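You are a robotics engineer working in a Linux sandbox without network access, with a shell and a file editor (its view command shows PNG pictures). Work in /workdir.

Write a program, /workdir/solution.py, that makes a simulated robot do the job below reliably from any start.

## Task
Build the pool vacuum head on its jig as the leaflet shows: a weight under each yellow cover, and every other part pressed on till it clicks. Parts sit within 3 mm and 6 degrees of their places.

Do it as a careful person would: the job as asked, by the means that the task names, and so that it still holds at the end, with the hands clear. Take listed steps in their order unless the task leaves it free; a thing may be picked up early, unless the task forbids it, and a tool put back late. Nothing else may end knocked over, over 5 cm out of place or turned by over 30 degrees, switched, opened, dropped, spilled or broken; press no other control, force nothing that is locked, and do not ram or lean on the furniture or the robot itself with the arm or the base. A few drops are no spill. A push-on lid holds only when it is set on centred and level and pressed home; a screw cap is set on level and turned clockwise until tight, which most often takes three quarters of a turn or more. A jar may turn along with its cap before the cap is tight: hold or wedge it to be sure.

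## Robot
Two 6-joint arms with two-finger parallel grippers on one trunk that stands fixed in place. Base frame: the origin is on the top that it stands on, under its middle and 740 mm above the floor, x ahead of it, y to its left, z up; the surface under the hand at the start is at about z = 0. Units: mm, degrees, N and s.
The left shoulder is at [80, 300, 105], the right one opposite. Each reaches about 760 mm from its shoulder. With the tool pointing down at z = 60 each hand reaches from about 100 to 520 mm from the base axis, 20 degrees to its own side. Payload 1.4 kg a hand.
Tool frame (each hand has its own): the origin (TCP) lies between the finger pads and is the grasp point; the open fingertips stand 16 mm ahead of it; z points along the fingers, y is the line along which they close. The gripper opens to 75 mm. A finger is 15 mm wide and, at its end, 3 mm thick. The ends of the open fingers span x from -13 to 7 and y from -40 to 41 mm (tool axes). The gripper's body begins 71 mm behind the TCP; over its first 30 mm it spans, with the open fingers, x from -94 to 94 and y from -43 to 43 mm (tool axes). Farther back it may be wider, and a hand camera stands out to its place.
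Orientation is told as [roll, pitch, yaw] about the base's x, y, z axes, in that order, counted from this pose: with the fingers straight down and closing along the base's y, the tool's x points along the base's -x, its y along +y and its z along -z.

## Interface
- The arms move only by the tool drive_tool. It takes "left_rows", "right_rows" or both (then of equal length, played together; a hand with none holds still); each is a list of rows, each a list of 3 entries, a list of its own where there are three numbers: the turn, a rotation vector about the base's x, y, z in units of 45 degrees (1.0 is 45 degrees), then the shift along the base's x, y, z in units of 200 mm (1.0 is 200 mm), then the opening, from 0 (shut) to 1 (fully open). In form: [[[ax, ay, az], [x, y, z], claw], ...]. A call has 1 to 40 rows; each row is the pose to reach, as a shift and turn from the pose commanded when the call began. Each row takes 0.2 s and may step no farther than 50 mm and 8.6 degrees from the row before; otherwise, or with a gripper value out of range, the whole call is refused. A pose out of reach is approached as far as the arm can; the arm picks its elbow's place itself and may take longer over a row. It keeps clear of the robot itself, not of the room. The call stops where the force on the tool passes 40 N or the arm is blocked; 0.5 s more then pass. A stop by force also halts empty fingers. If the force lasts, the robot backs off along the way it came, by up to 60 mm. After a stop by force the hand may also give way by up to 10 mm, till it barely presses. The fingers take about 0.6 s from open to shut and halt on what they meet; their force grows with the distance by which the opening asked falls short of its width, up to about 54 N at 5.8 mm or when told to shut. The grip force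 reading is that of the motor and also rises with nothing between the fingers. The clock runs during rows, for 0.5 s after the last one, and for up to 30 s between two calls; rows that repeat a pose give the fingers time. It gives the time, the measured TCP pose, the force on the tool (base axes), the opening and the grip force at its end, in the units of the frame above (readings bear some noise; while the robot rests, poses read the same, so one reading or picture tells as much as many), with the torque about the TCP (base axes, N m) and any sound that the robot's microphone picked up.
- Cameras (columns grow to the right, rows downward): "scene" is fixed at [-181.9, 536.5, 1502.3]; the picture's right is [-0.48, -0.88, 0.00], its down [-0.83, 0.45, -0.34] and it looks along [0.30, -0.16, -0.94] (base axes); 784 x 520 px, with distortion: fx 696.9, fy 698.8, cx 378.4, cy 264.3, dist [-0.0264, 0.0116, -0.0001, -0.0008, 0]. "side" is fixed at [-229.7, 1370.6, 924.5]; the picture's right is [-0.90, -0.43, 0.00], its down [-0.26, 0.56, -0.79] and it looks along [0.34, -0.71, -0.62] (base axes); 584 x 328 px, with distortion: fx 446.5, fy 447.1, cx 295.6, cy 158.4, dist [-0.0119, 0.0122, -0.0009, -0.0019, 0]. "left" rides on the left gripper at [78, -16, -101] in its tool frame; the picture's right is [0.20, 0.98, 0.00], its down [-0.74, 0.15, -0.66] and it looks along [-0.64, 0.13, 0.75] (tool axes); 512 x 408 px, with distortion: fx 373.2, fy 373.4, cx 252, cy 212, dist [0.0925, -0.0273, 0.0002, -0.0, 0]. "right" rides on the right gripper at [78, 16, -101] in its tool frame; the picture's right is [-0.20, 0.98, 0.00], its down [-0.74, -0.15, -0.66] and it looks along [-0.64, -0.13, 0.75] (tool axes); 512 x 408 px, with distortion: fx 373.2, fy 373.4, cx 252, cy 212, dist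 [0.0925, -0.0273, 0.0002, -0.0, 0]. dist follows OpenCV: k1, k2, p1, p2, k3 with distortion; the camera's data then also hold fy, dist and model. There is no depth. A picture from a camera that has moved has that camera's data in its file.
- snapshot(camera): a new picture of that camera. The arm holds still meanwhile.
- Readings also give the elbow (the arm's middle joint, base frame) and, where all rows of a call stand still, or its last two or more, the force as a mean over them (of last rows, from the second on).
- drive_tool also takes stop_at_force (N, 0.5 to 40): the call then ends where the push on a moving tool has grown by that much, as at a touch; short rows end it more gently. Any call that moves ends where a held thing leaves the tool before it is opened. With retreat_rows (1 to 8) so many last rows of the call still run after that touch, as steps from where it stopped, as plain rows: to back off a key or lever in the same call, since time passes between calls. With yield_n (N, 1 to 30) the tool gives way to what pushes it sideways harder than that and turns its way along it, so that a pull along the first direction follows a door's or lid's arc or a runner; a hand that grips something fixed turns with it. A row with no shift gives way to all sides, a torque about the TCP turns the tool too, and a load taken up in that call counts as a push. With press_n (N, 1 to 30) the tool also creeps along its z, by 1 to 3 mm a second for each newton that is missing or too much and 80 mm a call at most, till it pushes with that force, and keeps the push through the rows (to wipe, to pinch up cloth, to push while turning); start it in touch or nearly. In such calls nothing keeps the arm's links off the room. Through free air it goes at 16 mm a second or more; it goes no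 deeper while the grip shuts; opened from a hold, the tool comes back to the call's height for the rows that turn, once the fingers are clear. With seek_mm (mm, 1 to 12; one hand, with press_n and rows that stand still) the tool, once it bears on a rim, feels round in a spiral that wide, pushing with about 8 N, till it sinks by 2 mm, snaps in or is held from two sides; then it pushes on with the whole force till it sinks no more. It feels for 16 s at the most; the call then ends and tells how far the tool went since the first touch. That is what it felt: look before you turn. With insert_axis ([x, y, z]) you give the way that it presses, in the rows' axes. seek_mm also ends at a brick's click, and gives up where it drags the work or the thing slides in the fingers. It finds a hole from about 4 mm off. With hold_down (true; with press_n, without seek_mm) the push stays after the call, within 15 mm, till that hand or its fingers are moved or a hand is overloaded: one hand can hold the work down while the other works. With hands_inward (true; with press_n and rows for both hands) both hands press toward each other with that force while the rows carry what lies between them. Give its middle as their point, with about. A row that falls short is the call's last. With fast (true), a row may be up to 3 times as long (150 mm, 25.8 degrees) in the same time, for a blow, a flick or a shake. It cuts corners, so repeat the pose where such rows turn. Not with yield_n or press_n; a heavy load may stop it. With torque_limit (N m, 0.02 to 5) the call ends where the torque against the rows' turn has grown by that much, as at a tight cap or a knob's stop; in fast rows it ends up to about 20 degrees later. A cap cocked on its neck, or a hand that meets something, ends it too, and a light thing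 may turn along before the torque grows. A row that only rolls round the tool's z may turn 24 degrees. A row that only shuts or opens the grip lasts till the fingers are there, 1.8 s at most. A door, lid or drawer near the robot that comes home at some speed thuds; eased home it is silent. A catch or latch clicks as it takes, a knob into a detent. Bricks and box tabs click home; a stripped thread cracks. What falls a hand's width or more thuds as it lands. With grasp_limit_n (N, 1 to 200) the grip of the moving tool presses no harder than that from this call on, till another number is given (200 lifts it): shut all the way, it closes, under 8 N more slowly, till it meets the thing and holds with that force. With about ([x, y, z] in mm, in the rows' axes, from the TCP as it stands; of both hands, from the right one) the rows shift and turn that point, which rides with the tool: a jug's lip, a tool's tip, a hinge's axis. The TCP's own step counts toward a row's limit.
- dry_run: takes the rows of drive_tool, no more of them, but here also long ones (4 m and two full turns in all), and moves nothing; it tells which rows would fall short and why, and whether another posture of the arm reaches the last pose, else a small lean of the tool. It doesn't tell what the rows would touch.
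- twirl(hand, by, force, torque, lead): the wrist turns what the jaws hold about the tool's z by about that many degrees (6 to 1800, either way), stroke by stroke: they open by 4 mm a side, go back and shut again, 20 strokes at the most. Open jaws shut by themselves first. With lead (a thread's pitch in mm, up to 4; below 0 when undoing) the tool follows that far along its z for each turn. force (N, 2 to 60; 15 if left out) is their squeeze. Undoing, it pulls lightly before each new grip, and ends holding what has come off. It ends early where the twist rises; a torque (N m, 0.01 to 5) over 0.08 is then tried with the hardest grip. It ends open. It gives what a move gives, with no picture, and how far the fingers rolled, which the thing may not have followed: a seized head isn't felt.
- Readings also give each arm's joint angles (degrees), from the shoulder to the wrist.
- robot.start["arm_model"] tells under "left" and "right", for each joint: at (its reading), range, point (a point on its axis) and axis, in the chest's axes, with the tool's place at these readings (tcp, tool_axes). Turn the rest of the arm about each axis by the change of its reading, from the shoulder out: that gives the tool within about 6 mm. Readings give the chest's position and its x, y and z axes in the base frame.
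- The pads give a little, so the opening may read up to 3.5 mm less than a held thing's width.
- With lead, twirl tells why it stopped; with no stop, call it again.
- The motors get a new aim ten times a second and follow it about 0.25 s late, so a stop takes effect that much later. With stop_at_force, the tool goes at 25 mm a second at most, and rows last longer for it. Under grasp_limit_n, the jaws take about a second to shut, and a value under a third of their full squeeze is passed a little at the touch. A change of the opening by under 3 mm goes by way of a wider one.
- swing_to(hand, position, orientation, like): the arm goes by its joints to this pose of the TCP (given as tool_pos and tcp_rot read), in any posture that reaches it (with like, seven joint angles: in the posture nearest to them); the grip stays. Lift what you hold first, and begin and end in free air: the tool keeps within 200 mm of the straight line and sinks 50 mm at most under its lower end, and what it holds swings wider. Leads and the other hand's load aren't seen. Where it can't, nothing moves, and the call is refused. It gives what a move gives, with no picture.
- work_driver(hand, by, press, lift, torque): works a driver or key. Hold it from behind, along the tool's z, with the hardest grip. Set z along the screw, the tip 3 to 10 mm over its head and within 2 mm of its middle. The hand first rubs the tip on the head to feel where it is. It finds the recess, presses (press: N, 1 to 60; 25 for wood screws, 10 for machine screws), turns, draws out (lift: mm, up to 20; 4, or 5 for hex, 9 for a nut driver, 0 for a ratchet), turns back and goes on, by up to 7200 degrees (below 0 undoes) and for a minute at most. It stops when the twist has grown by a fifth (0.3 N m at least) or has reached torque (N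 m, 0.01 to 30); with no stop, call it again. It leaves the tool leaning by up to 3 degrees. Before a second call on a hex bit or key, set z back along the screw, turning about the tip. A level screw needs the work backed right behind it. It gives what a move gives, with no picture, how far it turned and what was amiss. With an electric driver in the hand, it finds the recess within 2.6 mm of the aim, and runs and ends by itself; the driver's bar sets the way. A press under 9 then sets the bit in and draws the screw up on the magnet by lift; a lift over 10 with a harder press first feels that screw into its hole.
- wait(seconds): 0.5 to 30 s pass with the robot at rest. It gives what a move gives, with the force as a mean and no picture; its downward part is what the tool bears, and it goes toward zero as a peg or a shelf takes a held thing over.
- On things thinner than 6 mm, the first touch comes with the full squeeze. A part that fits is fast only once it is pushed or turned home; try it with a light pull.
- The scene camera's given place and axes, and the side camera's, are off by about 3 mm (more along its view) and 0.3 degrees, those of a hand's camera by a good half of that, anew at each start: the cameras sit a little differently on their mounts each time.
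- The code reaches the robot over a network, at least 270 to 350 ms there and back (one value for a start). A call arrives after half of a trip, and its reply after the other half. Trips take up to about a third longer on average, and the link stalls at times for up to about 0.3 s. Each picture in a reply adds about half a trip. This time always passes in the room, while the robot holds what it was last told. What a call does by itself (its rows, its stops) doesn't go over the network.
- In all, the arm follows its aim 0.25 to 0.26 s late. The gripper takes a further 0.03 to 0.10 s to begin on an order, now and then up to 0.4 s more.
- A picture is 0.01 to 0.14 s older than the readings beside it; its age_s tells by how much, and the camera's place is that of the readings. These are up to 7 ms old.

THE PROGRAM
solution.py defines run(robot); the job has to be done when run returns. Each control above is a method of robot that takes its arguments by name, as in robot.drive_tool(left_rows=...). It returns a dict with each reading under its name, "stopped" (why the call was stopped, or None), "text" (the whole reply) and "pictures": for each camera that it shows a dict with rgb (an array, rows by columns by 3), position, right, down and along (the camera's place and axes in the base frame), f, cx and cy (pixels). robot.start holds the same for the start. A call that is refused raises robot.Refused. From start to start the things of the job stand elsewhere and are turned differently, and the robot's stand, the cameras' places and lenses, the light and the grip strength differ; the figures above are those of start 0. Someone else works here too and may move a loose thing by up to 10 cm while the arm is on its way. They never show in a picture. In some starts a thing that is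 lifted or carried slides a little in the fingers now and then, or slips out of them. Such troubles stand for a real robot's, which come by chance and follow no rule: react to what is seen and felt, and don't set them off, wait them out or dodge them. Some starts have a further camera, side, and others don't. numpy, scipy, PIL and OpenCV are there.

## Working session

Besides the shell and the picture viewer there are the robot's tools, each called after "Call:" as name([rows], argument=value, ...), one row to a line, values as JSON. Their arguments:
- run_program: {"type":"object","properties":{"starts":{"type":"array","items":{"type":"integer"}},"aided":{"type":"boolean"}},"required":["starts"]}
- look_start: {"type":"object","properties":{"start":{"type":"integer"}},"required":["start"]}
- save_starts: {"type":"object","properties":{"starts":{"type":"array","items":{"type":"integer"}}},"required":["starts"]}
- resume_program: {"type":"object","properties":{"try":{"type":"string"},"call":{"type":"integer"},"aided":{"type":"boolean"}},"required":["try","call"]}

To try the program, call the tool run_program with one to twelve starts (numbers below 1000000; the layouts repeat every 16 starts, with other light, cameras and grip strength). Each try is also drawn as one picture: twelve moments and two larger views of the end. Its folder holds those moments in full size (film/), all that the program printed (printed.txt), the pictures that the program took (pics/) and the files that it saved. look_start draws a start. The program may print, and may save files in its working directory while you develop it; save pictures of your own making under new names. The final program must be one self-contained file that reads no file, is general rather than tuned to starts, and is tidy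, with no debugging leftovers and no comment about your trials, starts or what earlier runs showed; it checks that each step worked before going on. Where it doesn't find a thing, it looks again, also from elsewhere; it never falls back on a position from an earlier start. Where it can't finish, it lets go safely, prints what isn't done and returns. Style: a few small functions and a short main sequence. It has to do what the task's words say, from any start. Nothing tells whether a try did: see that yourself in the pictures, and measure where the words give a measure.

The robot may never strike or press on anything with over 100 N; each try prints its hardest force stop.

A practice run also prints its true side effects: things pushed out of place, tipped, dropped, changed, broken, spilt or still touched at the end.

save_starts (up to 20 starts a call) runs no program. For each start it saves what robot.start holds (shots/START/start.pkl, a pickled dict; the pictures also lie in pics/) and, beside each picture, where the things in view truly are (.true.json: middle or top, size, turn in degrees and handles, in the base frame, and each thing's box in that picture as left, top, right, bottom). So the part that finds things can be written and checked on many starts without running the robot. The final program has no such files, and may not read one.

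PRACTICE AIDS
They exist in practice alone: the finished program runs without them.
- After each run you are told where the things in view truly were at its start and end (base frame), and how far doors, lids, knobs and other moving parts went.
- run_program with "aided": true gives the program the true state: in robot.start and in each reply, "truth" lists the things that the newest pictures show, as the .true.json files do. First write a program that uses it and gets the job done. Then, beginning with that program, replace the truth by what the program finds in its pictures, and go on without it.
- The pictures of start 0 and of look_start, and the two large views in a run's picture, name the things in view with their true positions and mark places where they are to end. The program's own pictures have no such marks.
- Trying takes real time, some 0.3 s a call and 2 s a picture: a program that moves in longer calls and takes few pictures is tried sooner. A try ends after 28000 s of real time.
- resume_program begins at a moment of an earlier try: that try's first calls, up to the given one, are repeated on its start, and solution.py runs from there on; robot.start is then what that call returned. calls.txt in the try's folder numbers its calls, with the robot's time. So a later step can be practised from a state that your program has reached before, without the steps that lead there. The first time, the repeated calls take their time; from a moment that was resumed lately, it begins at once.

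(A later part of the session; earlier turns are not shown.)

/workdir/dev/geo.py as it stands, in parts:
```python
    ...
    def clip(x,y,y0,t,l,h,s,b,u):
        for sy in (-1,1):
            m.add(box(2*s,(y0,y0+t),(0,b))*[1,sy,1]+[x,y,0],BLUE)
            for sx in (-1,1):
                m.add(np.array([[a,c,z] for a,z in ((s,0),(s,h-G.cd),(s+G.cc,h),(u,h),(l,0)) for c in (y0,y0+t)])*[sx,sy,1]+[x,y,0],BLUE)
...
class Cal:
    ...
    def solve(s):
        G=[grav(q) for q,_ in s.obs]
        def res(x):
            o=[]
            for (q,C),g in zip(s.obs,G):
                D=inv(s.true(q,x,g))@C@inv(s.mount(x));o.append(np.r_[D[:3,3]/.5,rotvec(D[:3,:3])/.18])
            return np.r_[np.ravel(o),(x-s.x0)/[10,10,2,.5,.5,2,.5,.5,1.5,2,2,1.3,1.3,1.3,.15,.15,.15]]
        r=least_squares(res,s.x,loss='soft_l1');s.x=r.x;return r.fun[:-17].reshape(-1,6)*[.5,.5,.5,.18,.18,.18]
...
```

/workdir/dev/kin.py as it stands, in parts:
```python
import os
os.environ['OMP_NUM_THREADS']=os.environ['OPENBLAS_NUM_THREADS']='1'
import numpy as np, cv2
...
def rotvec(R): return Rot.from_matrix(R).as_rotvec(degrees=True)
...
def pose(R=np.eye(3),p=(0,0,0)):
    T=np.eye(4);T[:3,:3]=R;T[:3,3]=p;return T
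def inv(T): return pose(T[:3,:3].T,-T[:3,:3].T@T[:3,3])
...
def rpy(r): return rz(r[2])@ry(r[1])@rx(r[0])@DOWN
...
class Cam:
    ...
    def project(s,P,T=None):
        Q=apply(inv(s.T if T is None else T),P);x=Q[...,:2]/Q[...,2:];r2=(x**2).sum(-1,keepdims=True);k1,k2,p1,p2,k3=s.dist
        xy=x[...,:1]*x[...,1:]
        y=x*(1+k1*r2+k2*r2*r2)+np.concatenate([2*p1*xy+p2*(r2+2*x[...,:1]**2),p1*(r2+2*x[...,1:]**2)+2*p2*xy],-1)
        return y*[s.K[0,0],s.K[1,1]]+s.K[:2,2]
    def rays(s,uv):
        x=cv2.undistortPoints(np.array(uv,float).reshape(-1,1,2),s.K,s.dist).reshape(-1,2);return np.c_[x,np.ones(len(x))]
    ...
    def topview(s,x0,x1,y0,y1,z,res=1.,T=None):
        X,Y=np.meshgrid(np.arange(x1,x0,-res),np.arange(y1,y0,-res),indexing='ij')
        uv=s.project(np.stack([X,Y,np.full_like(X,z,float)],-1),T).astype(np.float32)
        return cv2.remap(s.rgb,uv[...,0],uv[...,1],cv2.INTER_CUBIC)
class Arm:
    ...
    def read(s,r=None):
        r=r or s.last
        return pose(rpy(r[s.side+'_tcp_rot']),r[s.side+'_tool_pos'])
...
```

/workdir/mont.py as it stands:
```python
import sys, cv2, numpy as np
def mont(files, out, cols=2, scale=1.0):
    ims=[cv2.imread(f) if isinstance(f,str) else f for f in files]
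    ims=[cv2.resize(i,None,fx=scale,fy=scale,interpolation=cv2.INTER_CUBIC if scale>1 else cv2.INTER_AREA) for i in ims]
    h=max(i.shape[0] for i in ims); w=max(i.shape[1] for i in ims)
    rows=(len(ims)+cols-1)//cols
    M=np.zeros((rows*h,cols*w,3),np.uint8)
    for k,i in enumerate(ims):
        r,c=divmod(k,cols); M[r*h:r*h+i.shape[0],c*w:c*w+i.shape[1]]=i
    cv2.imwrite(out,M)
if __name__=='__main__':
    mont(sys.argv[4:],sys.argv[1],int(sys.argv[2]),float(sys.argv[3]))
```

```bash
cd /workdir; cat > t.py <<'E'
import sys;sys.path.insert(0,'dev')
from kin import *
from mont import mont
import pickle,glob
ims=[]
for s in range(16,32):
    lg=pickle.load(open(glob.glob(f'runs/01[01]_start{s}/log.pkl')[0],'rb'));c=Cam(lg[0]['pic'])
    im=c.topview(-60,760,-260,960,10,2.)[...,::-1].copy();cv2.putText(im,'%d n%d c%d'%(s,len(lg[0]['truth']),len(lg)),(5,20),0,.6,(0,0,255),2);ims.append(im)
mont(ims[:8]+[ims[10]],'v/a.png',3,1);mont(ims[8:],'v/b.png',3,1)
E
python3 t.py
```

```text
(no output)
```

View /workdir/v/a.png

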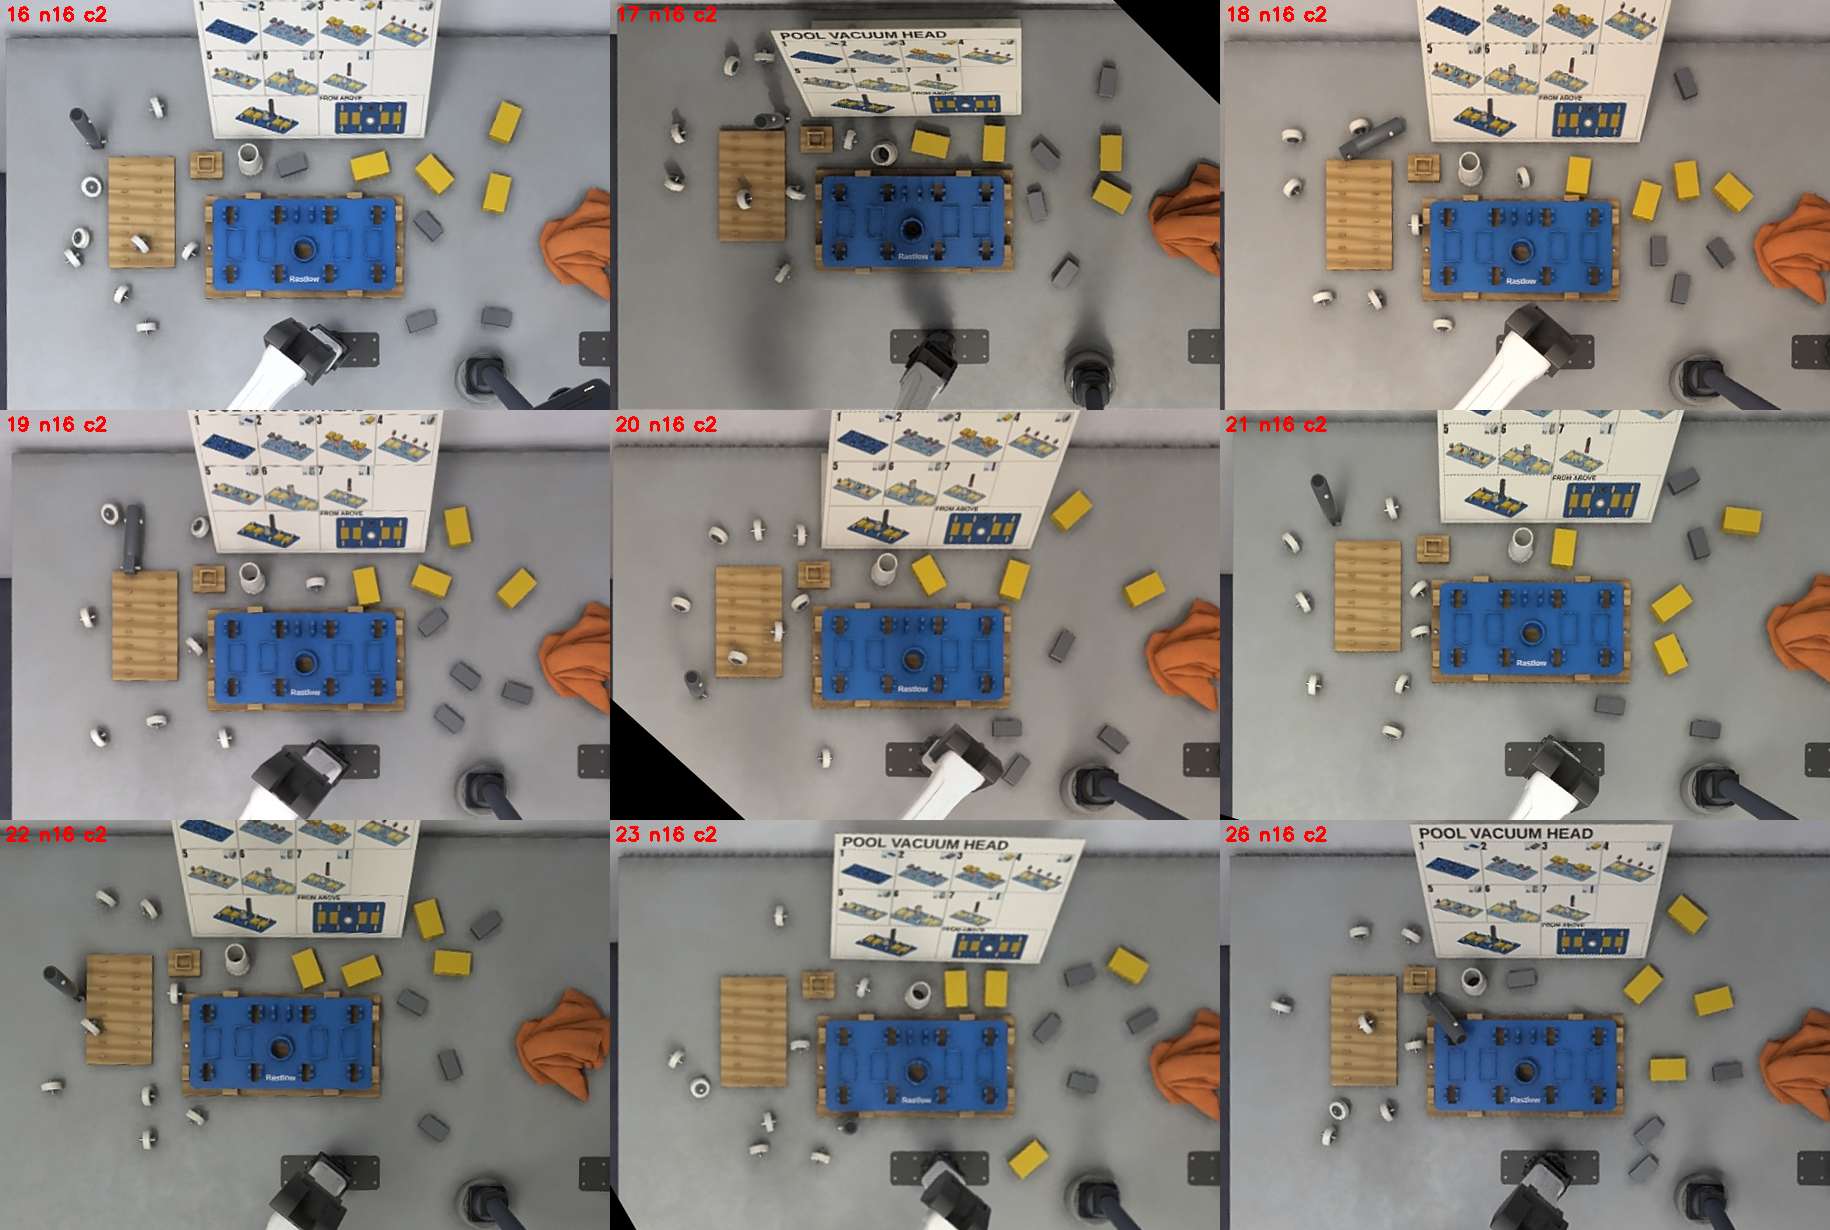

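View /workdir/v/b.png

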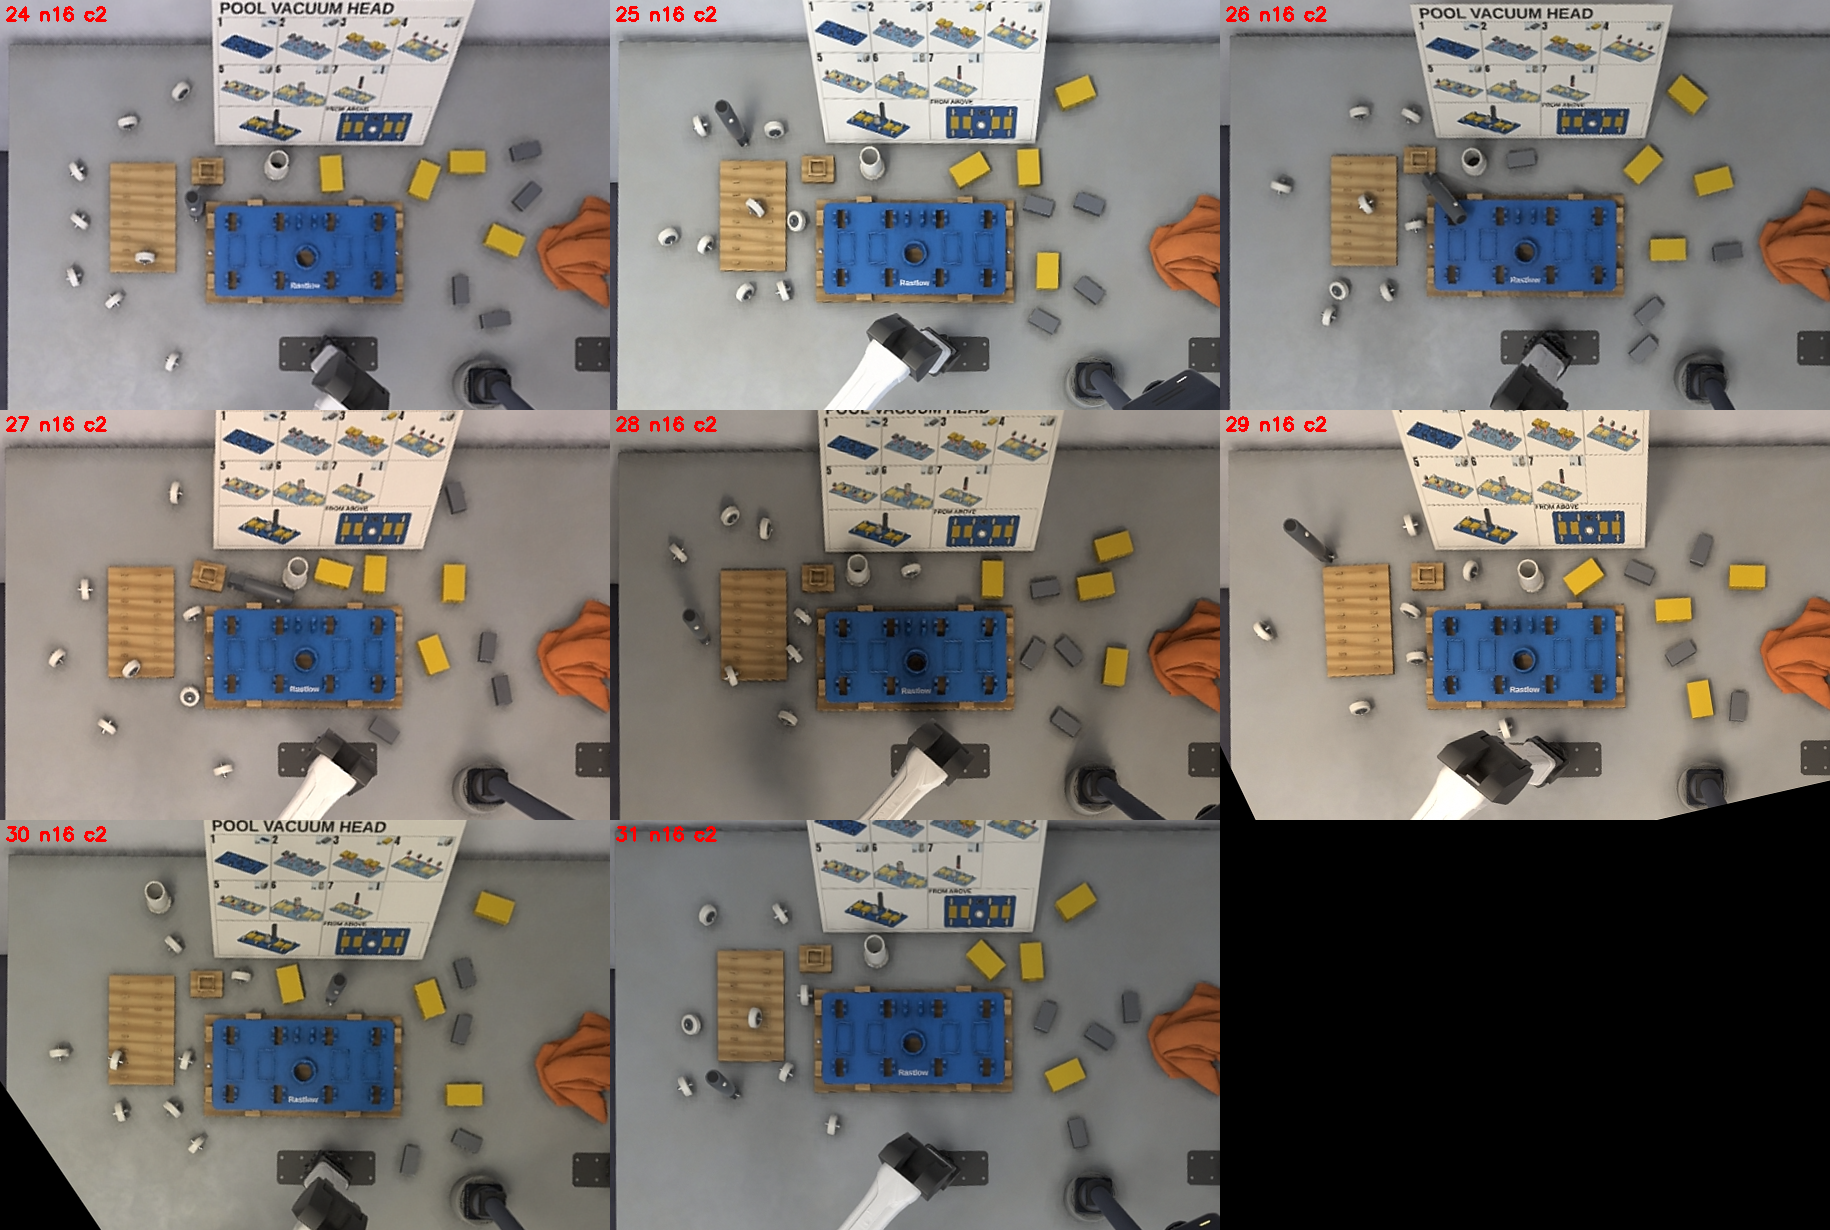

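```bash
cd /workdir; cat > t.py <<'E'
import sys;sys.path.insert(0,'dev')
from kin import *
from mont import mont
import pickle,glob
ims=[]
for s in (16,17,25,28,29,23):
    lg=pickle.load(open(glob.glob(f'runs/01[01]_start{s}/log.pkl')[0],'rb'));c=Cam(lg[0]['pic'])
    for t in [t for t in lg[0]['truth'] if 'cover' not in t['name']][2:]:
        u,v=c.project(np.array(t['centre'],float)).round().astype(int);ims.append(c.rgb[v-20:v+20,u-20:u+20,::-1].copy())
mont(ims,'v/a.png',10,3.5)
E
python3 t.py
```

```text
(no output)
```

View /workdir/v/a.png

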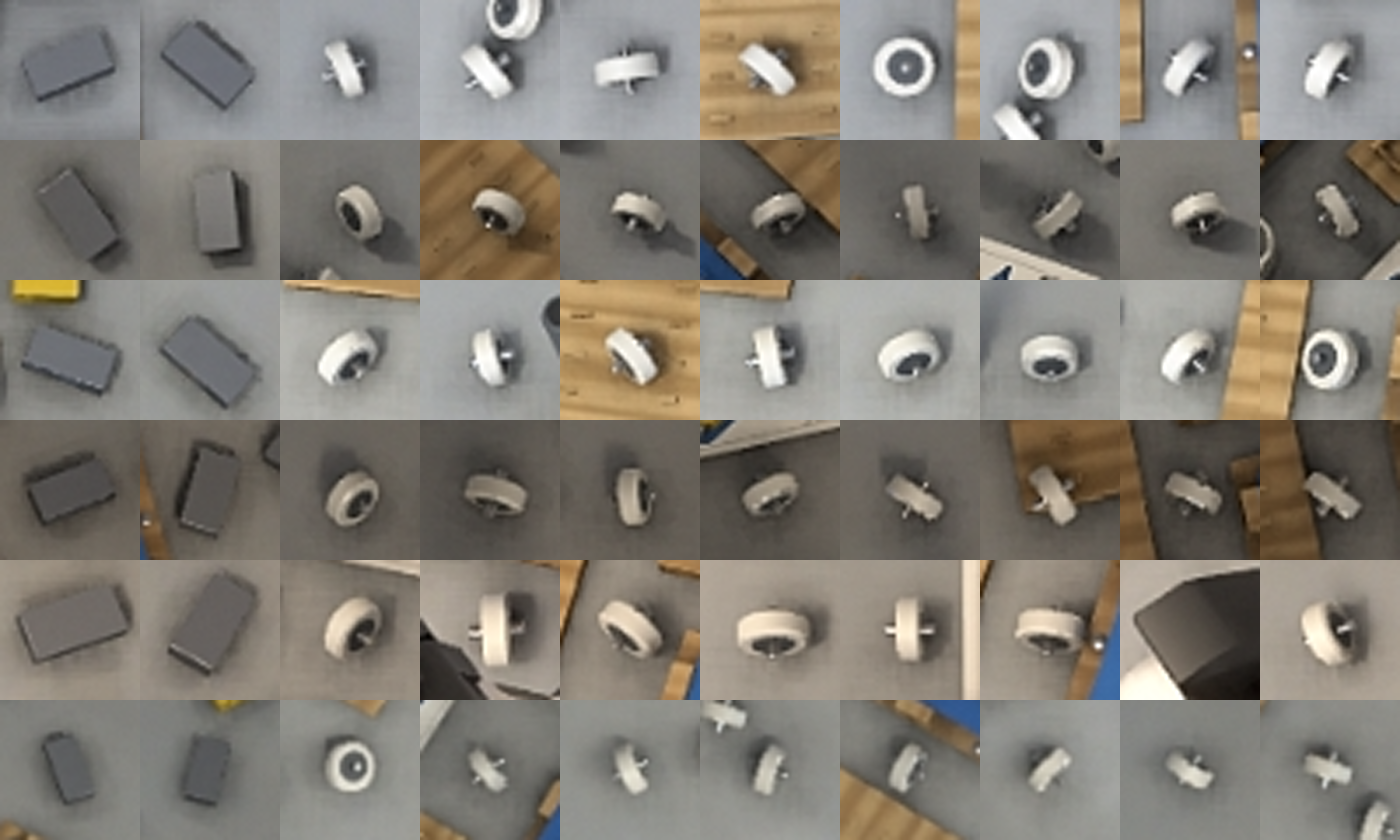

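```bash
mkdir -p /workdir/src; cd /workdir/src; cat > p1.py <<'E'
"""Builds the pool vacuum head on its jig with the left arm, in the leaflet's order.

The scene camera finds the base plate and the loose parts. The hand camera calibrates the arm
on the plate, guides every grasp and lines each held part up with its seat. Lengths are in mm,
angles in degrees, and poses are 4 x 4 matrices.
"""
import os

os.environ.setdefault('OMP_NUM_THREADS', '1')
os.environ.setdefault('OPENBLAS_NUM_THREADS', '1')

from dataclasses import dataclass
from functools import lru_cache
from itertools import product

import cv2
import numpy as np
from numpy.linalg import inv, norm
from scipy.optimize import least_squares
from scipy.spatial import ConvexHull
from scipy.spatial.transform import Rotation


# ---------------------------------------------------------------- poses

def shift(x=0., y=0., z=0.):
    T = np.tile(np.eye(4), np.broadcast(x, y, z).shape + (1, 1))
    T[..., 0, 3], T[..., 1, 3], T[..., 2, 3] = x, y, z
    return T


def turn(x=0., y=0., z=0.):
    """The pose turned by a rotation vector."""
    vectors = np.stack(np.broadcast_arrays(x, y, z), -1)
    T = np.tile(np.eye(4), vectors.shape[:-1] + (1, 1))
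    matrices = Rotation.from_rotvec(vectors.reshape(-1, 3), degrees=True).as_matrix()
    T[..., :3, :3] = matrices.reshape(vectors.shape + (3,))
    return T


def nudge(v):
    return shift(*v[:3]) @ turn(*v[3:])


def twist(T):
    """Shift and rotation vector of a pose; the inverse of nudge."""
    return np.concatenate([T[..., :3, 3], Rotation.from_matrix(T[..., :3, :3]).as_rotvec(degrees=True)], -1)


def apply(T, points):
    return np.asarray(points, float) @ np.swapaxes(T[..., :3, :3], -1, -2) + (T[:3, 3] if T.ndim == 2 else T[..., None, :3, 3])


def unit(v):
    return v / np.maximum(norm(v, axis=-1, keepdims=True), 1e-9)


def apart(A, B):
    return norm(A[..., :3, 3] - B[..., :3, 3], axis=-1)


def angle(A, B):
    return np.degrees(np.arccos(np.clip(((A[..., :3, :3] * B[..., :3, :3]).sum((-1, -2)) - 1) / 2, -1, 1)))


def belief(*spreads):
    """Information matrix of a pose whose twist is known to within these spreads."""
    return np.diag(1 / np.square(spreads, dtype=float))


ORIGIN = np.eye(4)
DOWN = turn(y=180)


# ---------------------------------------------------------------- shapes

BLUE, WOOD, YELLOW, STEEL, WHITE, DARK, TABLE, METAL, BLACK = range(9)
PAINT = np.array([[65, 135, 215], [175, 135, 85], [215, 180, 35], [112, 115, 120], [225, 222, 215],
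                  [75, 78, 84], [128, 129, 128], [150, 150, 155], [55, 55, 55]], float)


def box(*sides):
    """Corners of a box; each side is a length about zero or a (from, to) pair."""
    return np.array(list(product(*[(-s / 2, s / 2) if np.isscalar(s) else s for s in sides])), float)


def lathe(*profile, axis=2, facets=28):
    """Points of a solid of revolution with this (radius, height) profile."""
    around = np.arange(facets) * 2 * np.pi / facets
    return np.roll([[r * np.cos(a), r * np.sin(a), h] for r, h in profile for a in around], axis + 1, 1)


class Hull:
    """A convex solid. Its edges are sampled as (point, direction, normal, normal)."""

    def __init__(self, points):
        hull = ConvexHull(points)
        self.planes = np.unique(hull.equations.round(5), axis=0)
        self.points = points[hull.vertices]
        self.middle = (points.max(0) + points.min(0)) / 2
        self.radius = norm(points - self.middle, axis=1).max()
        edges = []
        for face, (corners, neighbours) in enumerate(zip(hull.simplices, hull.neighbors)):
            for k, other in enumerate(neighbours):
                n1, n2 = hull.equations[face, :3], hull.equations[other, :3]
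                if other > face and n1 @ n2 < .9999:
                    a, b = points[np.delete(corners, k)]
                    count = max(1, int(norm(b - a) / 2))
                    edges += [[a + (b - a) * (i + .5) / count, unit(b - a), n1, n2] for i in range(count)]
        self.edges = np.array(edges)

    def span(self, origin, rays):
        """Where rays enter and leave the solid, and through which faces."""
        slope = rays @ self.planes[:, :3].T
        t = -(self.planes[:, :3] @ origin + self.planes[:, 3]) / np.where(abs(slope) < 1e-9, 1e-9, slope)
        enter, leave = np.where(slope <= -1e-9, t, -1e9), np.where(slope > -1e-9, t, 1e9)
        return enter.max(1), leave.min(1), enter.argmax(1), leave.argmin(1)


class Shape:
    """Painted convex solids, each given as (paint, points, points of a hole, ...)."""

    def __init__(self, *solids):
        self.solids = [(paint, Hull(body), [Hull(h) for h in holes]) for paint, body, *holes in solids]
        self.edges = np.concatenate([h.edges for _, body, holes in self.solids for h in [body] + holes])
        self.points = np.concatenate([body.points for _, body, _ in self.solids])
        self.radius = norm(self.points, axis=1).max()

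    def cast(self, origin, rays):
        depth, paints, normals = np.full(len(rays), 1e9), np.full(len(rays), TABLE), np.zeros((len(rays), 3))
        for paint, body, holes in self.solids:
            to = body.middle - origin
            near = np.flatnonzero((rays @ to) ** 2 > to @ to - body.radius ** 2)
            if not len(near):
                continue
            t, end, face, _ = body.span(origin, rays[near])
            normal = body.planes[face, :3]
            for hole in holes:
                enter, leave, _, face = hole.span(origin, rays[near])
                through = (enter <= t) & (t < leave)
                t, normal = np.where(through, leave, t), np.where(through[:, None], -hole.planes[face, :3], normal)
            hit = (0 < t) & (t < end) & (t < depth[near])
            depth[near[hit]], paints[near[hit]], normals[near[hit]] = t[hit], paint, normal[hit]
        return depth, paints, normals


def trace(scene, origin, rays):
    """Depth, colour, paint and index of what rays hit among (shape, pose) pairs."""
    depth, colour = np.full(len(rays), 1e9), np.tile(PAINT[TABLE], (len(rays), 1))
    paints, which = np.full(len(rays), TABLE), np.full(len(rays), -1)
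    for index, (shape, X) in enumerate(scene):
        t, paint, normal = shape.cast(apply(inv(X), origin), rays @ X[:3, :3])
        hit = t < depth
        depth[hit], paints[hit], which[hit] = t[hit], paint[hit], index
        colour[hit] = PAINT[paint[hit]] * (.62 + .38 * np.clip(normal[hit] @ X[2, :3], -.3, 1))[:, None]
    return depth, colour, paints, which


# ---------------------------------------------------------------- the kit, measured from the middle of the plate's top

PLATE_TOP = 25
POCKETS = [(0, y) for y in (-136, -74, 74, 136)]
WINDOWS = [(x, y) for x in (58, -58) for y in (-145, -50, 50, 145)]
RING, YOKE = (-14, 0), (56, 0)


def clips(x, y, inner, height, slot, floor, foot):
    """A pair of forks that take an axle."""
    solids = []
    for side in (-1, 1):
        solids.append(box(2 * slot, (inner, inner + 6), (0, floor)) * [1, side, 1])
        prong = (slot, 0), (slot, height - 1.8), (slot + 1.4, height), (foot - 2.7, height), (foot, 0)
        solids += [np.array([[a * end, b * side, z] for a, z in prong for b in (inner, inner + 6)]) for end in (-1, 1)]
    return [(BLUE, solid + [x, y, 0]) for solid in solids]


def plate_shape():
    slab = np.concatenate([lathe((12, -4), (12, 0)) + corner for corner in box(156, 336, (0,))])
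    holes = [box(37, 16.4, (-4.01, .01)) + [x, y, 0] for x, y in WINDOWS] + [lathe((15.8, -4.01), (15.8, .01)) + [*RING, 0]]
    ring = lathe((23.5, 0), (23.5, 17.3)), lathe((19.5, 15.9), (20.4, 17.31)), lathe((19.5, -.01), (19.5, 15.91))
    rims = [(BLUE, box(62.2, 34.2, (0, 3.4)) + [x, y, 0], box(58.2, 30.2, (-.01, 3.41)) + [x, y, 0]) for x, y in POCKETS]
    forks = [solid for x, y in WINDOWS for solid in clips(x, y, 8, 16.2, 4.1, 5.6, 12.8)]
    return Shape((BLUE, slab, *holes), (BLUE, *[p + [*RING, 0] for p in ring]), *rims, *forks, *clips(*YOKE, 12, 22.2, 4.6, 8.6, 14.7))


PLATE = plate_shape()
JIG = Shape((WOOD, box(204, 396, (-25, -12))),
            *[(WOOD, box(x, y, (-12, 2)) * [a, b, 1])
              for x, y in (((90.5, 101), (90, 120)), ((45, 75), (180.5, 192))) for a in (-1, 1) for b in (-1, 1)])
BOARDS = Shape((WOOD, box(222, 132, (-25, -16)) + [62, 328, 0]), (WOOD, box(54, 66, (-25, -9)) + [160, 197, 0]))
LEAFLET = Shape((WHITE, np.r_[box((198, 400), (-242, 186), (-25, -3)), box((385, 400), (-242, 186), (225,))]))
E
cat > /workdir/t.py <<'E'
exec(open('/workdir/src/p1.py').read())
import sys,pickle,glob,time;sys.path.insert(0,'/workdir/dev')
from kin import Cam
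print(lathe((1,2),axis=1,facets=4),lathe((1,2),axis=2,facets=4))
E
cd /workdir; python3 t.py; python3 - <<'E'
import pickle
lg=pickle.load(open('/workdir/runs/006_start0/log.pkl','rb'))[0]
print([(i,e['tag']) for i,e in enumerate(lg)]);print({k:v for k,v in lg[0]['pic'].items() if k!='rgb'})
st=pickle.load(open('/workdir/shots/0/start.pkl','rb'));print(st.keys())
E
```

```text
[[ 0.  2.  1.]
 [ 1.  2.  0.]
 [ 0.  2. -1.]
 [-1.  2. -0.]] [[ 1.  0.  2.]
 [ 0.  1.  2.]
 [-1.  0.  2.]
 [-0. -1.  2.]]
[(0, 'cal'), (1, 'cal'), (2, 'cal'), (3, 'cal'), (4, 'cal'), (5, 'cal'), (6, 'gap'), (7, 'gap'), (8, 'gap'), (9, 'gap'), (10, 'gap'), (11, 'gap'), (12, 'gap'), (13, 'wheel'), (14, 'wheel'), (15, 'wheel'), (16, 'wheel'), (17, 'lying'), (18, 'lying'), (19, 'handle'), (20, 'handle'), (21, 'handle'), (22, 'handle'), (23, 'handle'), (24, 'cuff'), (25, 'cuff'), (26, 'cuff')]
{'position': array([189.4, 306.9, 244.9]), 'right': array([-0.2031,  0.9791,  0.0102]), 'down': array([0.781 , 0.1557, 0.6048]), 'along': array([ 0.5905,  0.1308, -0.7964]), 'f': 373.2, 'cx': 252.0, 'cy': 212.0, 'fy': 373.4, 'dist': array([ 0.0925, -0.0273,  0.0002, -0.    ,  0.    ]), 'model': 'radial', 'age_s': 0.11}
dict_keys(['stopped', 'text', 'time', 'left_tool_pos', 'left_tcp_rot', 'left_ft_force', 'left_torque', 'left_finger_gap', 'left_grip_force', 'left_joint angles', 'left_elbow', 'right_tool_pos', 'right_tcp_rot', 'right_ft_force', 'right_torque', 'right_finger_gap', 'right_grip_force', 'right_joint angles', 'right_elbow', 'chest position', 'chest axes', 'pictures', 'arm_model'])
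```

```bash
cd /workdir; cat > t.py <<'E'
import sys,pickle;sys.path.insert(0,'/workdir/dev')
from kin import *
for s in range(0,16,3):
    st=pickle.load(open(f'shots/{s}/start.pkl','rb'));c=Cam(st['pictures']['left']);M=inv(pose(rpy(st['left_tcp_rot']),st['left_tool_pos']))@c.T
    print(M[:3,3],rotvec(M[:3,:3]),c.K[0,0],c.rgb.shape,st['pictures']['scene']['rgb'].shape,st['pictures']['scene']['position'],st['pictures']['scene']['f'])
E
python3 t.py
cd src; cat > p3.py <<'E'


# ---------------------------------------------------------------- cameras, and fitting a shape's edges to a picture

class Camera:
    """A picture with its lens and pose. Screens are known things in view; blind pixels show nothing of use."""

    def __init__(self, picture):
        self.rgb = picture['rgb'].astype(np.float32)
        self.smooth = cv2.GaussianBlur(self.rgb, (0, 0), .6)
        self.focal = np.array([picture['f'], picture.get('fy', picture['f'])])
        self.centre = np.array([picture['cx'], picture['cy']])
        self.dist = np.array(picture.get('dist', np.zeros(5)), float)
        self.pose = shift(*picture['position'])
        self.pose[:3, :3] = Rotation.from_matrix(np.c_[picture['right'], picture['down'], picture['along']]).as_matrix()
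        self.screens, self.blind = [], np.zeros(self.rgb.shape[:2], np.uint8)

    @property
    def eye(self):
        return self.pose[:3, 3]

    def project(self, points):
        local = (points - self.eye) @ self.pose[:3, :3]
        x = np.clip(local[..., :2] / np.maximum(local[..., 2:], 1), -1.2, 1.2)
        r2, xy = (x ** 2).sum(-1, keepdims=True), x[..., :1] * x[..., 1:]
        k1, k2, p1, p2, k3 = self.dist
        x = x * (1 + r2 * (k1 + r2 * (k2 + r2 * k3))) + 2 * xy * [p1, p2] + (r2 + 2 * x ** 2) * [p2, p1]
        return x * self.focal + self.centre

    def colours(self, pixels, image=None):
        image = self.smooth if image is None else image
        return cv2.remap(image, pixels.astype(np.float32), None, cv2.INTER_LINEAR, borderMode=cv2.BORDER_REPLICATE)

    def shows(self, points):
        pixels = self.project(points).round().astype(int)
        inner = np.clip(pixels, 4, np.subtract(self.blind.shape[::-1], 5))
        return (pixels == inner).all(-1) & (self.blind[inner[..., 1], inner[..., 0]] == 0)

    def blind_to(self, points):
        cv2.fillConvexPoly(self.blind, cv2.convexHull(self.project(points).round().astype(np.int32)), 1)


@dataclass
class Edges:
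    """Visible edge points of a shape, with the colour step to expect across each."""
    points: np.ndarray
    along: np.ndarray
    steps: np.ndarray
    grey: np.ndarray


def visible_edges(camera, shape, X, others, bold):
    points, vectors = apply(X, shape.edges[:, 0]), shape.edges[:, 1:] @ X[:3, :3].T
    rays = unit(points - camera.eye)
    slope, facing_a, facing_b = (vectors * rays[:, None]).sum(2).T
    sharp = (vectors[:, 1] * vectors[:, 2]).sum(1) < .85
    keep = np.flatnonzero((sharp | (facing_a * facing_b < 0)) & (abs(slope) < .95) & camera.shows(points))
    rays, distance = rays[keep], norm(points[keep] - camera.eye, axis=1)
    aside = unit(np.cross(rays, vectors[keep, 0])) * 1.2 / camera.focal[0]
    traced = trace([(shape, X), *others, *camera.screens], camera.eye, unit(np.r_[rays + aside, rays - aside]))
    depth, colour, paint, which = [a.reshape(2, len(keep), *a.shape[1:]) for a in traced]
    colour *= np.where(depth > distance + 2.5, .8, 1)[..., None]
    step = colour[0] - colour[1]
    grey = np.isin(paint, (WHITE, STEEL, METAL, TABLE)).all(0)
    step = np.where((grey & (paint[0] != paint[1]))[:, None], np.copysign(30, step[:, :1]), step)
    slack = 3 + distance * .012
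    good = (depth.min(0) > distance - slack) & ((abs(depth - distance) < slack) & (which == 0)).any(0) & (norm(step, axis=1) > 15)
    if bold:
        good &= (paint != BLUE).any(0)
    return Edges(shape.edges[keep[good], 0], shape.edges[keep[good], 1], unit(step[good]), grey[good])


def seek_edges(camera, edges, X, reach):
    """Looks across each edge point for its step; gives the normals, the offsets found and their weights."""
    points = apply(X, edges.points)
    pixels = camera.project(points)
    normals = unit(camera.project(points + .1 * unit(np.cross(points - camera.eye, edges.along @ X[:3, :3].T))) - pixels)
    offsets = np.arange(-reach - 2, reach + 3)
    across = pixels[:, None] + offsets[:, None] * normals[:, None]
    profile = sum(camera.colours(across + side * normals[:, None, ::-1] * [1, -1]) for side in (-1.5, 0, 1.5)) / 3
    profile = (profile * edges.steps[:, None]).sum(2)
    rise = profile[:, 2:] - profile[:, :-2]
    rise = np.where(edges.grey[:, None], np.maximum(rise, -.7 * rise), rise)
    before, at, after, offsets = rise[:, :-2], rise[:, 1:-1], rise[:, 2:], offsets[2:-2]
    merit = np.where((at >= before) & (at > after) & (at > 3), np.sqrt(abs(at)) * np.exp(-.8 * (offsets / reach) ** 2), 0)
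    best = np.arange(len(points)), merit.argmax(1)
    before, at, after, found = before[best], at[best], after[best], merit[best] > 0
    fine = np.where(found, .5 * (before - after) / np.minimum(before - 2 * at + after, -1e-6), 0)
    return normals, offsets[best[1]] + fine, np.clip(at / 25, 0, 1) * found


def fit(camera, shape, X, prior, others=(), reaches=(8, 5, 3, 2), anchor=None):
    """Refines the pose X, held to the anchor by the prior; also gives the share of edges that agree."""
    anchor = X if anchor is None else anchor
    for reach in reaches:
        edges = visible_edges(camera, shape, X, others, bold=reach > 4)
        if len(edges.points) < 12:
            return X, 0
        for _ in range(3):
            normals, offsets, weights = seek_edges(camera, edges, X, reach)
            found = camera.project(apply(X, edges.points)) + offsets[:, None] * normals
            for _ in range(3):
                points = apply(X, edges.points)
                error = ((found - camera.project(points)) * normals).sum(1)
                local = (points - camera.eye) @ camera.pose[:3, :3]
                pull = np.c_[normals, -(normals * local[:, :2]).sum(1) / local[:, 2]] * camera.focal[0] / local[:, 2:]
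                pull = pull @ camera.pose[:3, :3].T @ X[:3, :3]
                slopes = np.c_[pull, np.radians(np.cross(edges.points, pull))]
                weighted = slopes.T * .3 * weights / (1 + (4 * error / reach) ** 2)
                X = X @ nudge(np.linalg.solve(weighted @ slopes + prior, weighted @ error - prior @ twist(inv(anchor) @ X)))
    _, offsets, weights = seek_edges(camera, edges, X, 2)
    return X, np.mean(weights * (abs(offsets) < 1.2))
E
cat > /workdir/dev/ba2.py <<'E'
exec(open('/workdir/src/p1.py').read());exec(open('/workdir/src/p3.py').read())
import sys,pickle,glob,time;sys.path.insert(0,'/workdir')
from mont import mont
from scipy.spatial import cKDTree
np.set_printoptions(precision=2,suppress=True,linewidth=170)
def draw(cam,shape,X,others=(),z=2,im=None,crop=0):
    if im is None: im=cv2.resize(cam.rgb[...,::-1].astype(np.uint8),None,fx=z,fy=z,interpolation=cv2.INTER_CUBIC)
    E=visible_edges(cam,shape,X,others,False)
    if len(E.points):
        _,e,w=seek_edges(cam,E,X,2)
        for p,g in zip((cam.project(apply(X,E.points))+.5)*z-.5,(w>.2)&(abs(e)<1.2)): cv2.circle(im,tuple((p*16).astype(int).tolist()),12,(0,255,0) if g else (0,0,255),-1,cv2.LINE_AA,4)
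    if crop: im=cv2.getRectSubPix(im,(crop*z,crop*z),tuple((cam.project(X[:3,3])*z).tolist()))
    return im
def bundle(build,g,views,free,reaches):
    """views: [cam,X,anchor,prior,others]"""
    for reach in reaches:
        M=build(**g);key=lambda m:np.c_[m.edges[:,0],3*(m.edges[:,2]+m.edges[:,3])];dP=[]
        for a in free:
            M2=build(**{**g,a:g[a]+.013});d,i=cKDTree(key(M2)).query(key(M));D=(M2.edges[i,0]-M.edges[:,0])/.013;D[d>.06]=0;dP.append(D)
        dP=np.stack(dP,-1);tree=cKDTree(np.c_[M.edges[:,0],M.edges[:,1]]);A=np.eye(len(free))*.5;b=np.zeros(len(free));sc=[]
        for v in views:
            cam,X,anchor,prior,others=v
            X,s=fit(cam,M,X,prior,others,(reach,),anchor);v[1]=X;sc.append(s)
            E=visible_edges(cam,M,X,others,False);n,e,w=seek_edges(cam,E,X,reach)
            local=(apply(X,E.points)-cam.eye)@cam.pose[:3,:3]
            pull=np.c_[n,-(n*local[:,:2]).sum(1)/local[:,2]]*cam.focal[0]/local[:,2:]@cam.pose[:3,:3].T@X[:3,:3]
            J=np.c_[pull,np.radians(np.cross(E.points,pull))];W=.3*w/(1+(e/(.35*reach))**2)
            G=np.einsum('ij,ijk->ik',pull,dP[tree.query(np.c_[E.points,E.along])[1]])
            Hi=inv(J.T@(J*W[:,None])+prior);B=J.T@(G*W[:,None])
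            A+=G.T@(G*W[:,None])-B.T@Hi@B;b+=G.T@(W*e)-B.T@Hi@(J.T@(W*e)-prior@twist(inv(anchor)@X))
        for a,x in zip(free,np.clip(np.linalg.solve(A,b)*1.5,-1.5,1.5)): g[a]=round(float(g[a]+x),2)
    print('score',np.array(sc),g)
    return g
def fingers(gap):
    sections=[box(x,np.add(y,gap/2),(z,z)) for x,y,z in (((-1.8,5.5),(0,3.3),16),((-16.7,7.2),(0,4.2),0),((-37.8,8.1),(1.3,10.4),-24),((-62.7,6.5),(3,23.3),-50),((-62.7,6.5),(3,23.3),-64))]
    return Shape(*[(BLACK,np.r_[a,b]*[1,s,1]) for s in(1,-1) for a,b in zip(sections,sections[1:])])
def oldcam(e,dz=0):
    c=Camera(e['pic']);c.pose=shift(z=dz)@e['T'];c.screens=[(fingers(e['gap']),shift(z=dz)@e['tcp'])];c.blind[360:]=1;return c
E
cd /workdir; cat > t.py <<'E'
exec(open('/workdir/dev/ba2.py').read())
l6=pickle.load(open('runs/006_start0/log.pkl','rb'))[0];l8=pickle.load(open('runs/008_start0/log.pkl','rb'))
print([(i,e['tag']) for i,e in enumerate(l8)])
P=shift(267,348,25)
def platefit(c):
    X,s=fit(c,PLATE,P,belief(20,20,8,3,3,5),[(JIG,P)],(12,8,5,3,2));c.pose=P@inv(X)@c.pose;c.screens=[(a,P@inv(X)@b) for a,b in c.screens];print('plate',round(s,2),twist(inv(P)@X));return c
def cuff(r,ri,h,fr,f0,f1,sr,sb): return Shape((WHITE,lathe((r,f1),(r,h)),lathe((ri,0),(ri,h+.01))),(WHITE,lathe((fr,f0),(fr,f1))),(WHITE,lathe((sb,0),(sr,2),(sr,f0))))
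g=dict(r=19,ri=16,h=66,fr=24,f0=17,f1=23,sr=19,sb=18)
V=[[oldcam(l6[i],3),shift(431,450,0),shift(431,450,0),belief(10,10,.7,.5,.5,.1),[]] for i in(24,25,26)]
V+=[[oldcam(l8[i],-.7),shift(430,453,0),shift(430,453,0),belief(10,10,.7,.5,.5,.1),[]] for i in(12,13,14)]
for i,z,s in ((15,34,5),(16,17,5),(18,2,5)):
    X=P@shift(-14,0,z);V.append([platefit(oldcam(l8[i],-.7)),X,X,belief(*(3,3) if i<18 else (.2,.2),s,1,1,.1),[(PLATE,P)]])
for v in V: v[1]=fit(v[0],cuff(**g),v[1],v[3],v[4],(15,10,6,4))[0]
bundle(cuff,g,V,list(g),(6,5,4,3,3,3,2,2,2))
for v in V: print(twist(inv(v[2])@v[1]))
ims=[draw(v[0],cuff(**g),v[1],v[4],crop=200) for v in V[:3]+V[-2:]]
def wheel(r,w,cw,cr,hr,hw,ar,al):
    sym=lambda *p,**k:lathe(*[(a,s*b) for a,b in p for s in(1,-1)],axis=1,**k)
    return Shape((WHITE,sym((r,w-cw),(r-cr,w))),(DARK,sym((hr,hw))),(METAL,sym((ar,al),facets=16)))
g=dict(r=19,w=7,cw=2,cr=2,hr=11.8,hw=7.3,ar=3.3,al=15)
X=shift(108,664,18.6)@turn(z=97);pr=belief(10,10,.7,1,.1,8)
V=[[oldcam(l6[i],3),X,X,pr,[]] for i in(13,14,15,16)]
X=shift(107,662,18.6)@turn(z=97);V+=[[oldcam(l8[i],-.7),X,X,pr,[]] for i in(6,7)]
X=P@shift(58,145,9.3);V+=[[platefit(oldcam(l8[i],-.7)),X,X,belief(.4,1,.4,1,.1,1),[(PLATE,P)]] for i in(10,11,16)]
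for v in V: v[1]=fit(v[0],wheel(**g),v[1],v[3],v[4],(25,15,10,6,4))[0]
bundle(wheel,g,V,list(g)[1:],(4,3,3,3,2,2,2))
for v in V: print(twist(inv(v[2])@v[1]))
ims+=[draw(v[0],wheel(**g),v[1],v[4],z=3,crop=133) for v in V[:3]+V[-2:]]
mont(ims,'v/a.png',5,.9)
E
python3 t.py
```

```text
[  78.06  -15.71 -100.73] [-34.32 -28.05  74.71] 373.2 (408, 512, 3) (520, 784, 3) [-181.9  536.5 1502.3] 696.9
[  77.74  -16.3  -100.85] [-34.49 -27.86  74.76] 373.2 (408, 512, 3) (520, 784, 3) [ -83.6  458.9 1221.5] 529.2
[  77.68  -16.34 -100.8 ] [-34.25 -28.01  74.65] 373.2 (408, 512, 3) (520, 784, 3) [ -16.3  342.8 1227.1] 591.4
[  77.63  -16.22 -100.94] [-34.23 -27.99  74.59] 373.2 (408, 512, 3) (520, 784, 3) [ -61.5  190.6 1191.3] 536.1
[  77.53  -16.01 -100.59] [-34.24 -27.85  74.73] 373.2 (408, 512, 3) (520, 784, 3) [-269.4  308.9 1553.5] 696.9
[  77.53  -16.28 -100.95] [-34.33 -28.01  74.67] 373.2 (408, 512, 3) (520, 784, 3) [ 479.   410.7 1209.3] 508.6
[(0, 'cal'), (1, 'cal'), (2, 'cal'), (3, 'cal'), (4, 'cal'), (5, 'cal'), (6, 'wh'), (7, 'wh'), (8, 'wh_held'), (9, 'wh_held'), (10, 'wh_in'), (11, 'wh_done'), (12, 'cuff0'), (13, 'cuff'), (14, 'cuff'), (15, 'cuff_held'), (16, 'cuff_held'), (17, 'cuff_in'), (18, 'cuff_done')]
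plate 0.54 [-0.07 -0.07 -0.52  0.14 -0.2  -0.05]
plate 0.51 [ 0.05 -0.71 -0.48  0.13 -0.34 -0.15]
plate 0.54 [-0.69 -0.67 -0.45  0.09 -0.26 -0.17]
score [0.81 0.85 0.71 0.83 0.88 0.85 0.85 0.88 0.91] {'r': 19.23, 'ri': 15.77, 'h': 67.1, 'fr': 24.19, 'f0': 16.04, 'f1': 21.13, 'sr': 16.98, 'sb': 18.64}
[ 1.6   0.74 -0.07  0.01  0.06  0.  ]
[ 1.46  0.74  0.21  0.01  0.02 -0.  ]
[ 0.71 -1.21  0.15  0.08  0.12 -0.  ]
[-0.79  0.59 -0.15 -0.05  0.    0.  ]
[-0.05  1.21 -0.15 -0.01 -0.07 -0.  ]
[-0.21  1.02 -0.03  0.01  0.03 -0.  ]
[ 1.2   1.77  1.05  0.26 -1.66 -0.  ]
[ 2.53  0.92  0.86  0.27 -1.63 -0.  ]
[-0.01 -0.06  0.94 -0.    0.23 -0.  ]
plate 0.61 [-0.53  0.45 -2.45  0.08 -0.26  0.04]
plate 0.66 [-0.11 -0.5  -0.83  0.15 -0.07  0.04]
plate 0.51 [ 0.05 -0.71 -0.48  0.13 -0.34 -0.15]
score [0.53 0.56 0.61 0.33 0.53 0.46 0.6  0.68 0.67] {'r': 19, 'w': 7.24, 'cw': 1.72, 'cr': 2.44, 'hr': 12.19, 'hw': 6.98, 'ar': 3.46, 'al': 15.27}
[-4.02 -0.06  0.1  -0.27 -0.   -0.45]
[-3.51  0.7   0.41 -0.29 -0.    1.21]
[-3.56  0.23  0.37 -0.14 -0.    1.5 ]
[-3.23  2.41  0.24 -0.24  0.    1.97]
[ 1.88  2.4   0.01  0.06 -0.    1.06]
[ 2.82  2.73  0.04 -0.21  0.   -3.55]
[-0.02  0.9  -0.   -0.29  0.   -0.03]
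[ 0.11  0.69  0.04 -0.27  0.   -0.19]
[-0.12  0.55 -0.05 -0.2   0.   -0.21]
```

```bash
cd /workdir; cat > t.py <<'E'
exec(open('/workdir/dev/ba2.py').read())
l6=pickle.load(open('runs/006_start0/log.pkl','rb'))[0]
def handle(r,ri,h,lx,ly,lh,pz,pr,pl,bz,br,by):
    return Shape((DARK,lathe((r,lh),(r,h)),lathe((ri,60),(ri,h+.01))),(DARK,box(2*lx,2*ly,(0,lh))),(METAL,lathe((pr,-pl),(pr,pl),axis=1,facets=16)+[0,0,pz]),
      (WHITE,lathe(*[(a,s*b) for a,b in((br,by+1),(br/2,by+3)) for s in(1,-1)],axis=1,facets=16)+[0,0,bz]))
g=dict(r=14,ri=11,h=133,lx=9.5,ly=11.3,lh=35,pz=12,pr=3.4,pl=18.8,bz=106,br=4,by=14)
X=shift(473,752,0)@turn(z=4)
V=[[oldcam(l6[i],3.3),X,X,belief(10,10,1,.7,.7,8),[]] for i in range(19,24)]
for v in V: v[1]=fit(v[0],handle(**g),v[1],v[3],v[4],(15,10,6,4))[0]
bundle(handle,g,V,list(g),(6,5,4,3,3,3,2,2,2))
for v in V: print(twist(inv(v[2])@v[1]))
ims=[]
for v in V[:4]:
    c=tuple((v[0].project(apply(v[1],[0,0,60]))*2).tolist())
    ims+=[cv2.getRectSubPix(draw(v[0],handle(**g),v[1],v[4]),(300,560),c)]
    if len(ims)<5: ims+=[cv2.getRectSubPix(cv2.resize(np.clip(v[0].rgb[...,::-1]*1.5,0,255).astype(np.uint8),None,fx=2,fy=2,interpolation=cv2.INTER_CUBIC),(300,560),c)]
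mont(ims,'v/b.png',6,1)
E
python3 t.py
```

```text
score [0.85 0.74 0.68 0.85 0.66] {'r': 14.43, 'ri': 10.61, 'h': 133.02, 'lx': 9.96, 'ly': 11.36, 'lh': 34.13, 'pz': 11.23, 'pr': 4.08, 'pl': 18.73, 'bz': 105.95, 'br': 4.19, 'by': 14.24}
[ 4.17  4.53  0.7   0.17  0.18 -0.19]
[ 4.29  5.83 -0.21  0.31  0.02  2.17]
[ 3.75  5.08 -0.29 -0.11  0.52 -0.41]
[ 2.7   4.36  0.47  0.19  0.24 -0.24]
[ 5.37  4.42  0.   -0.09  0.5  -0.65]
```

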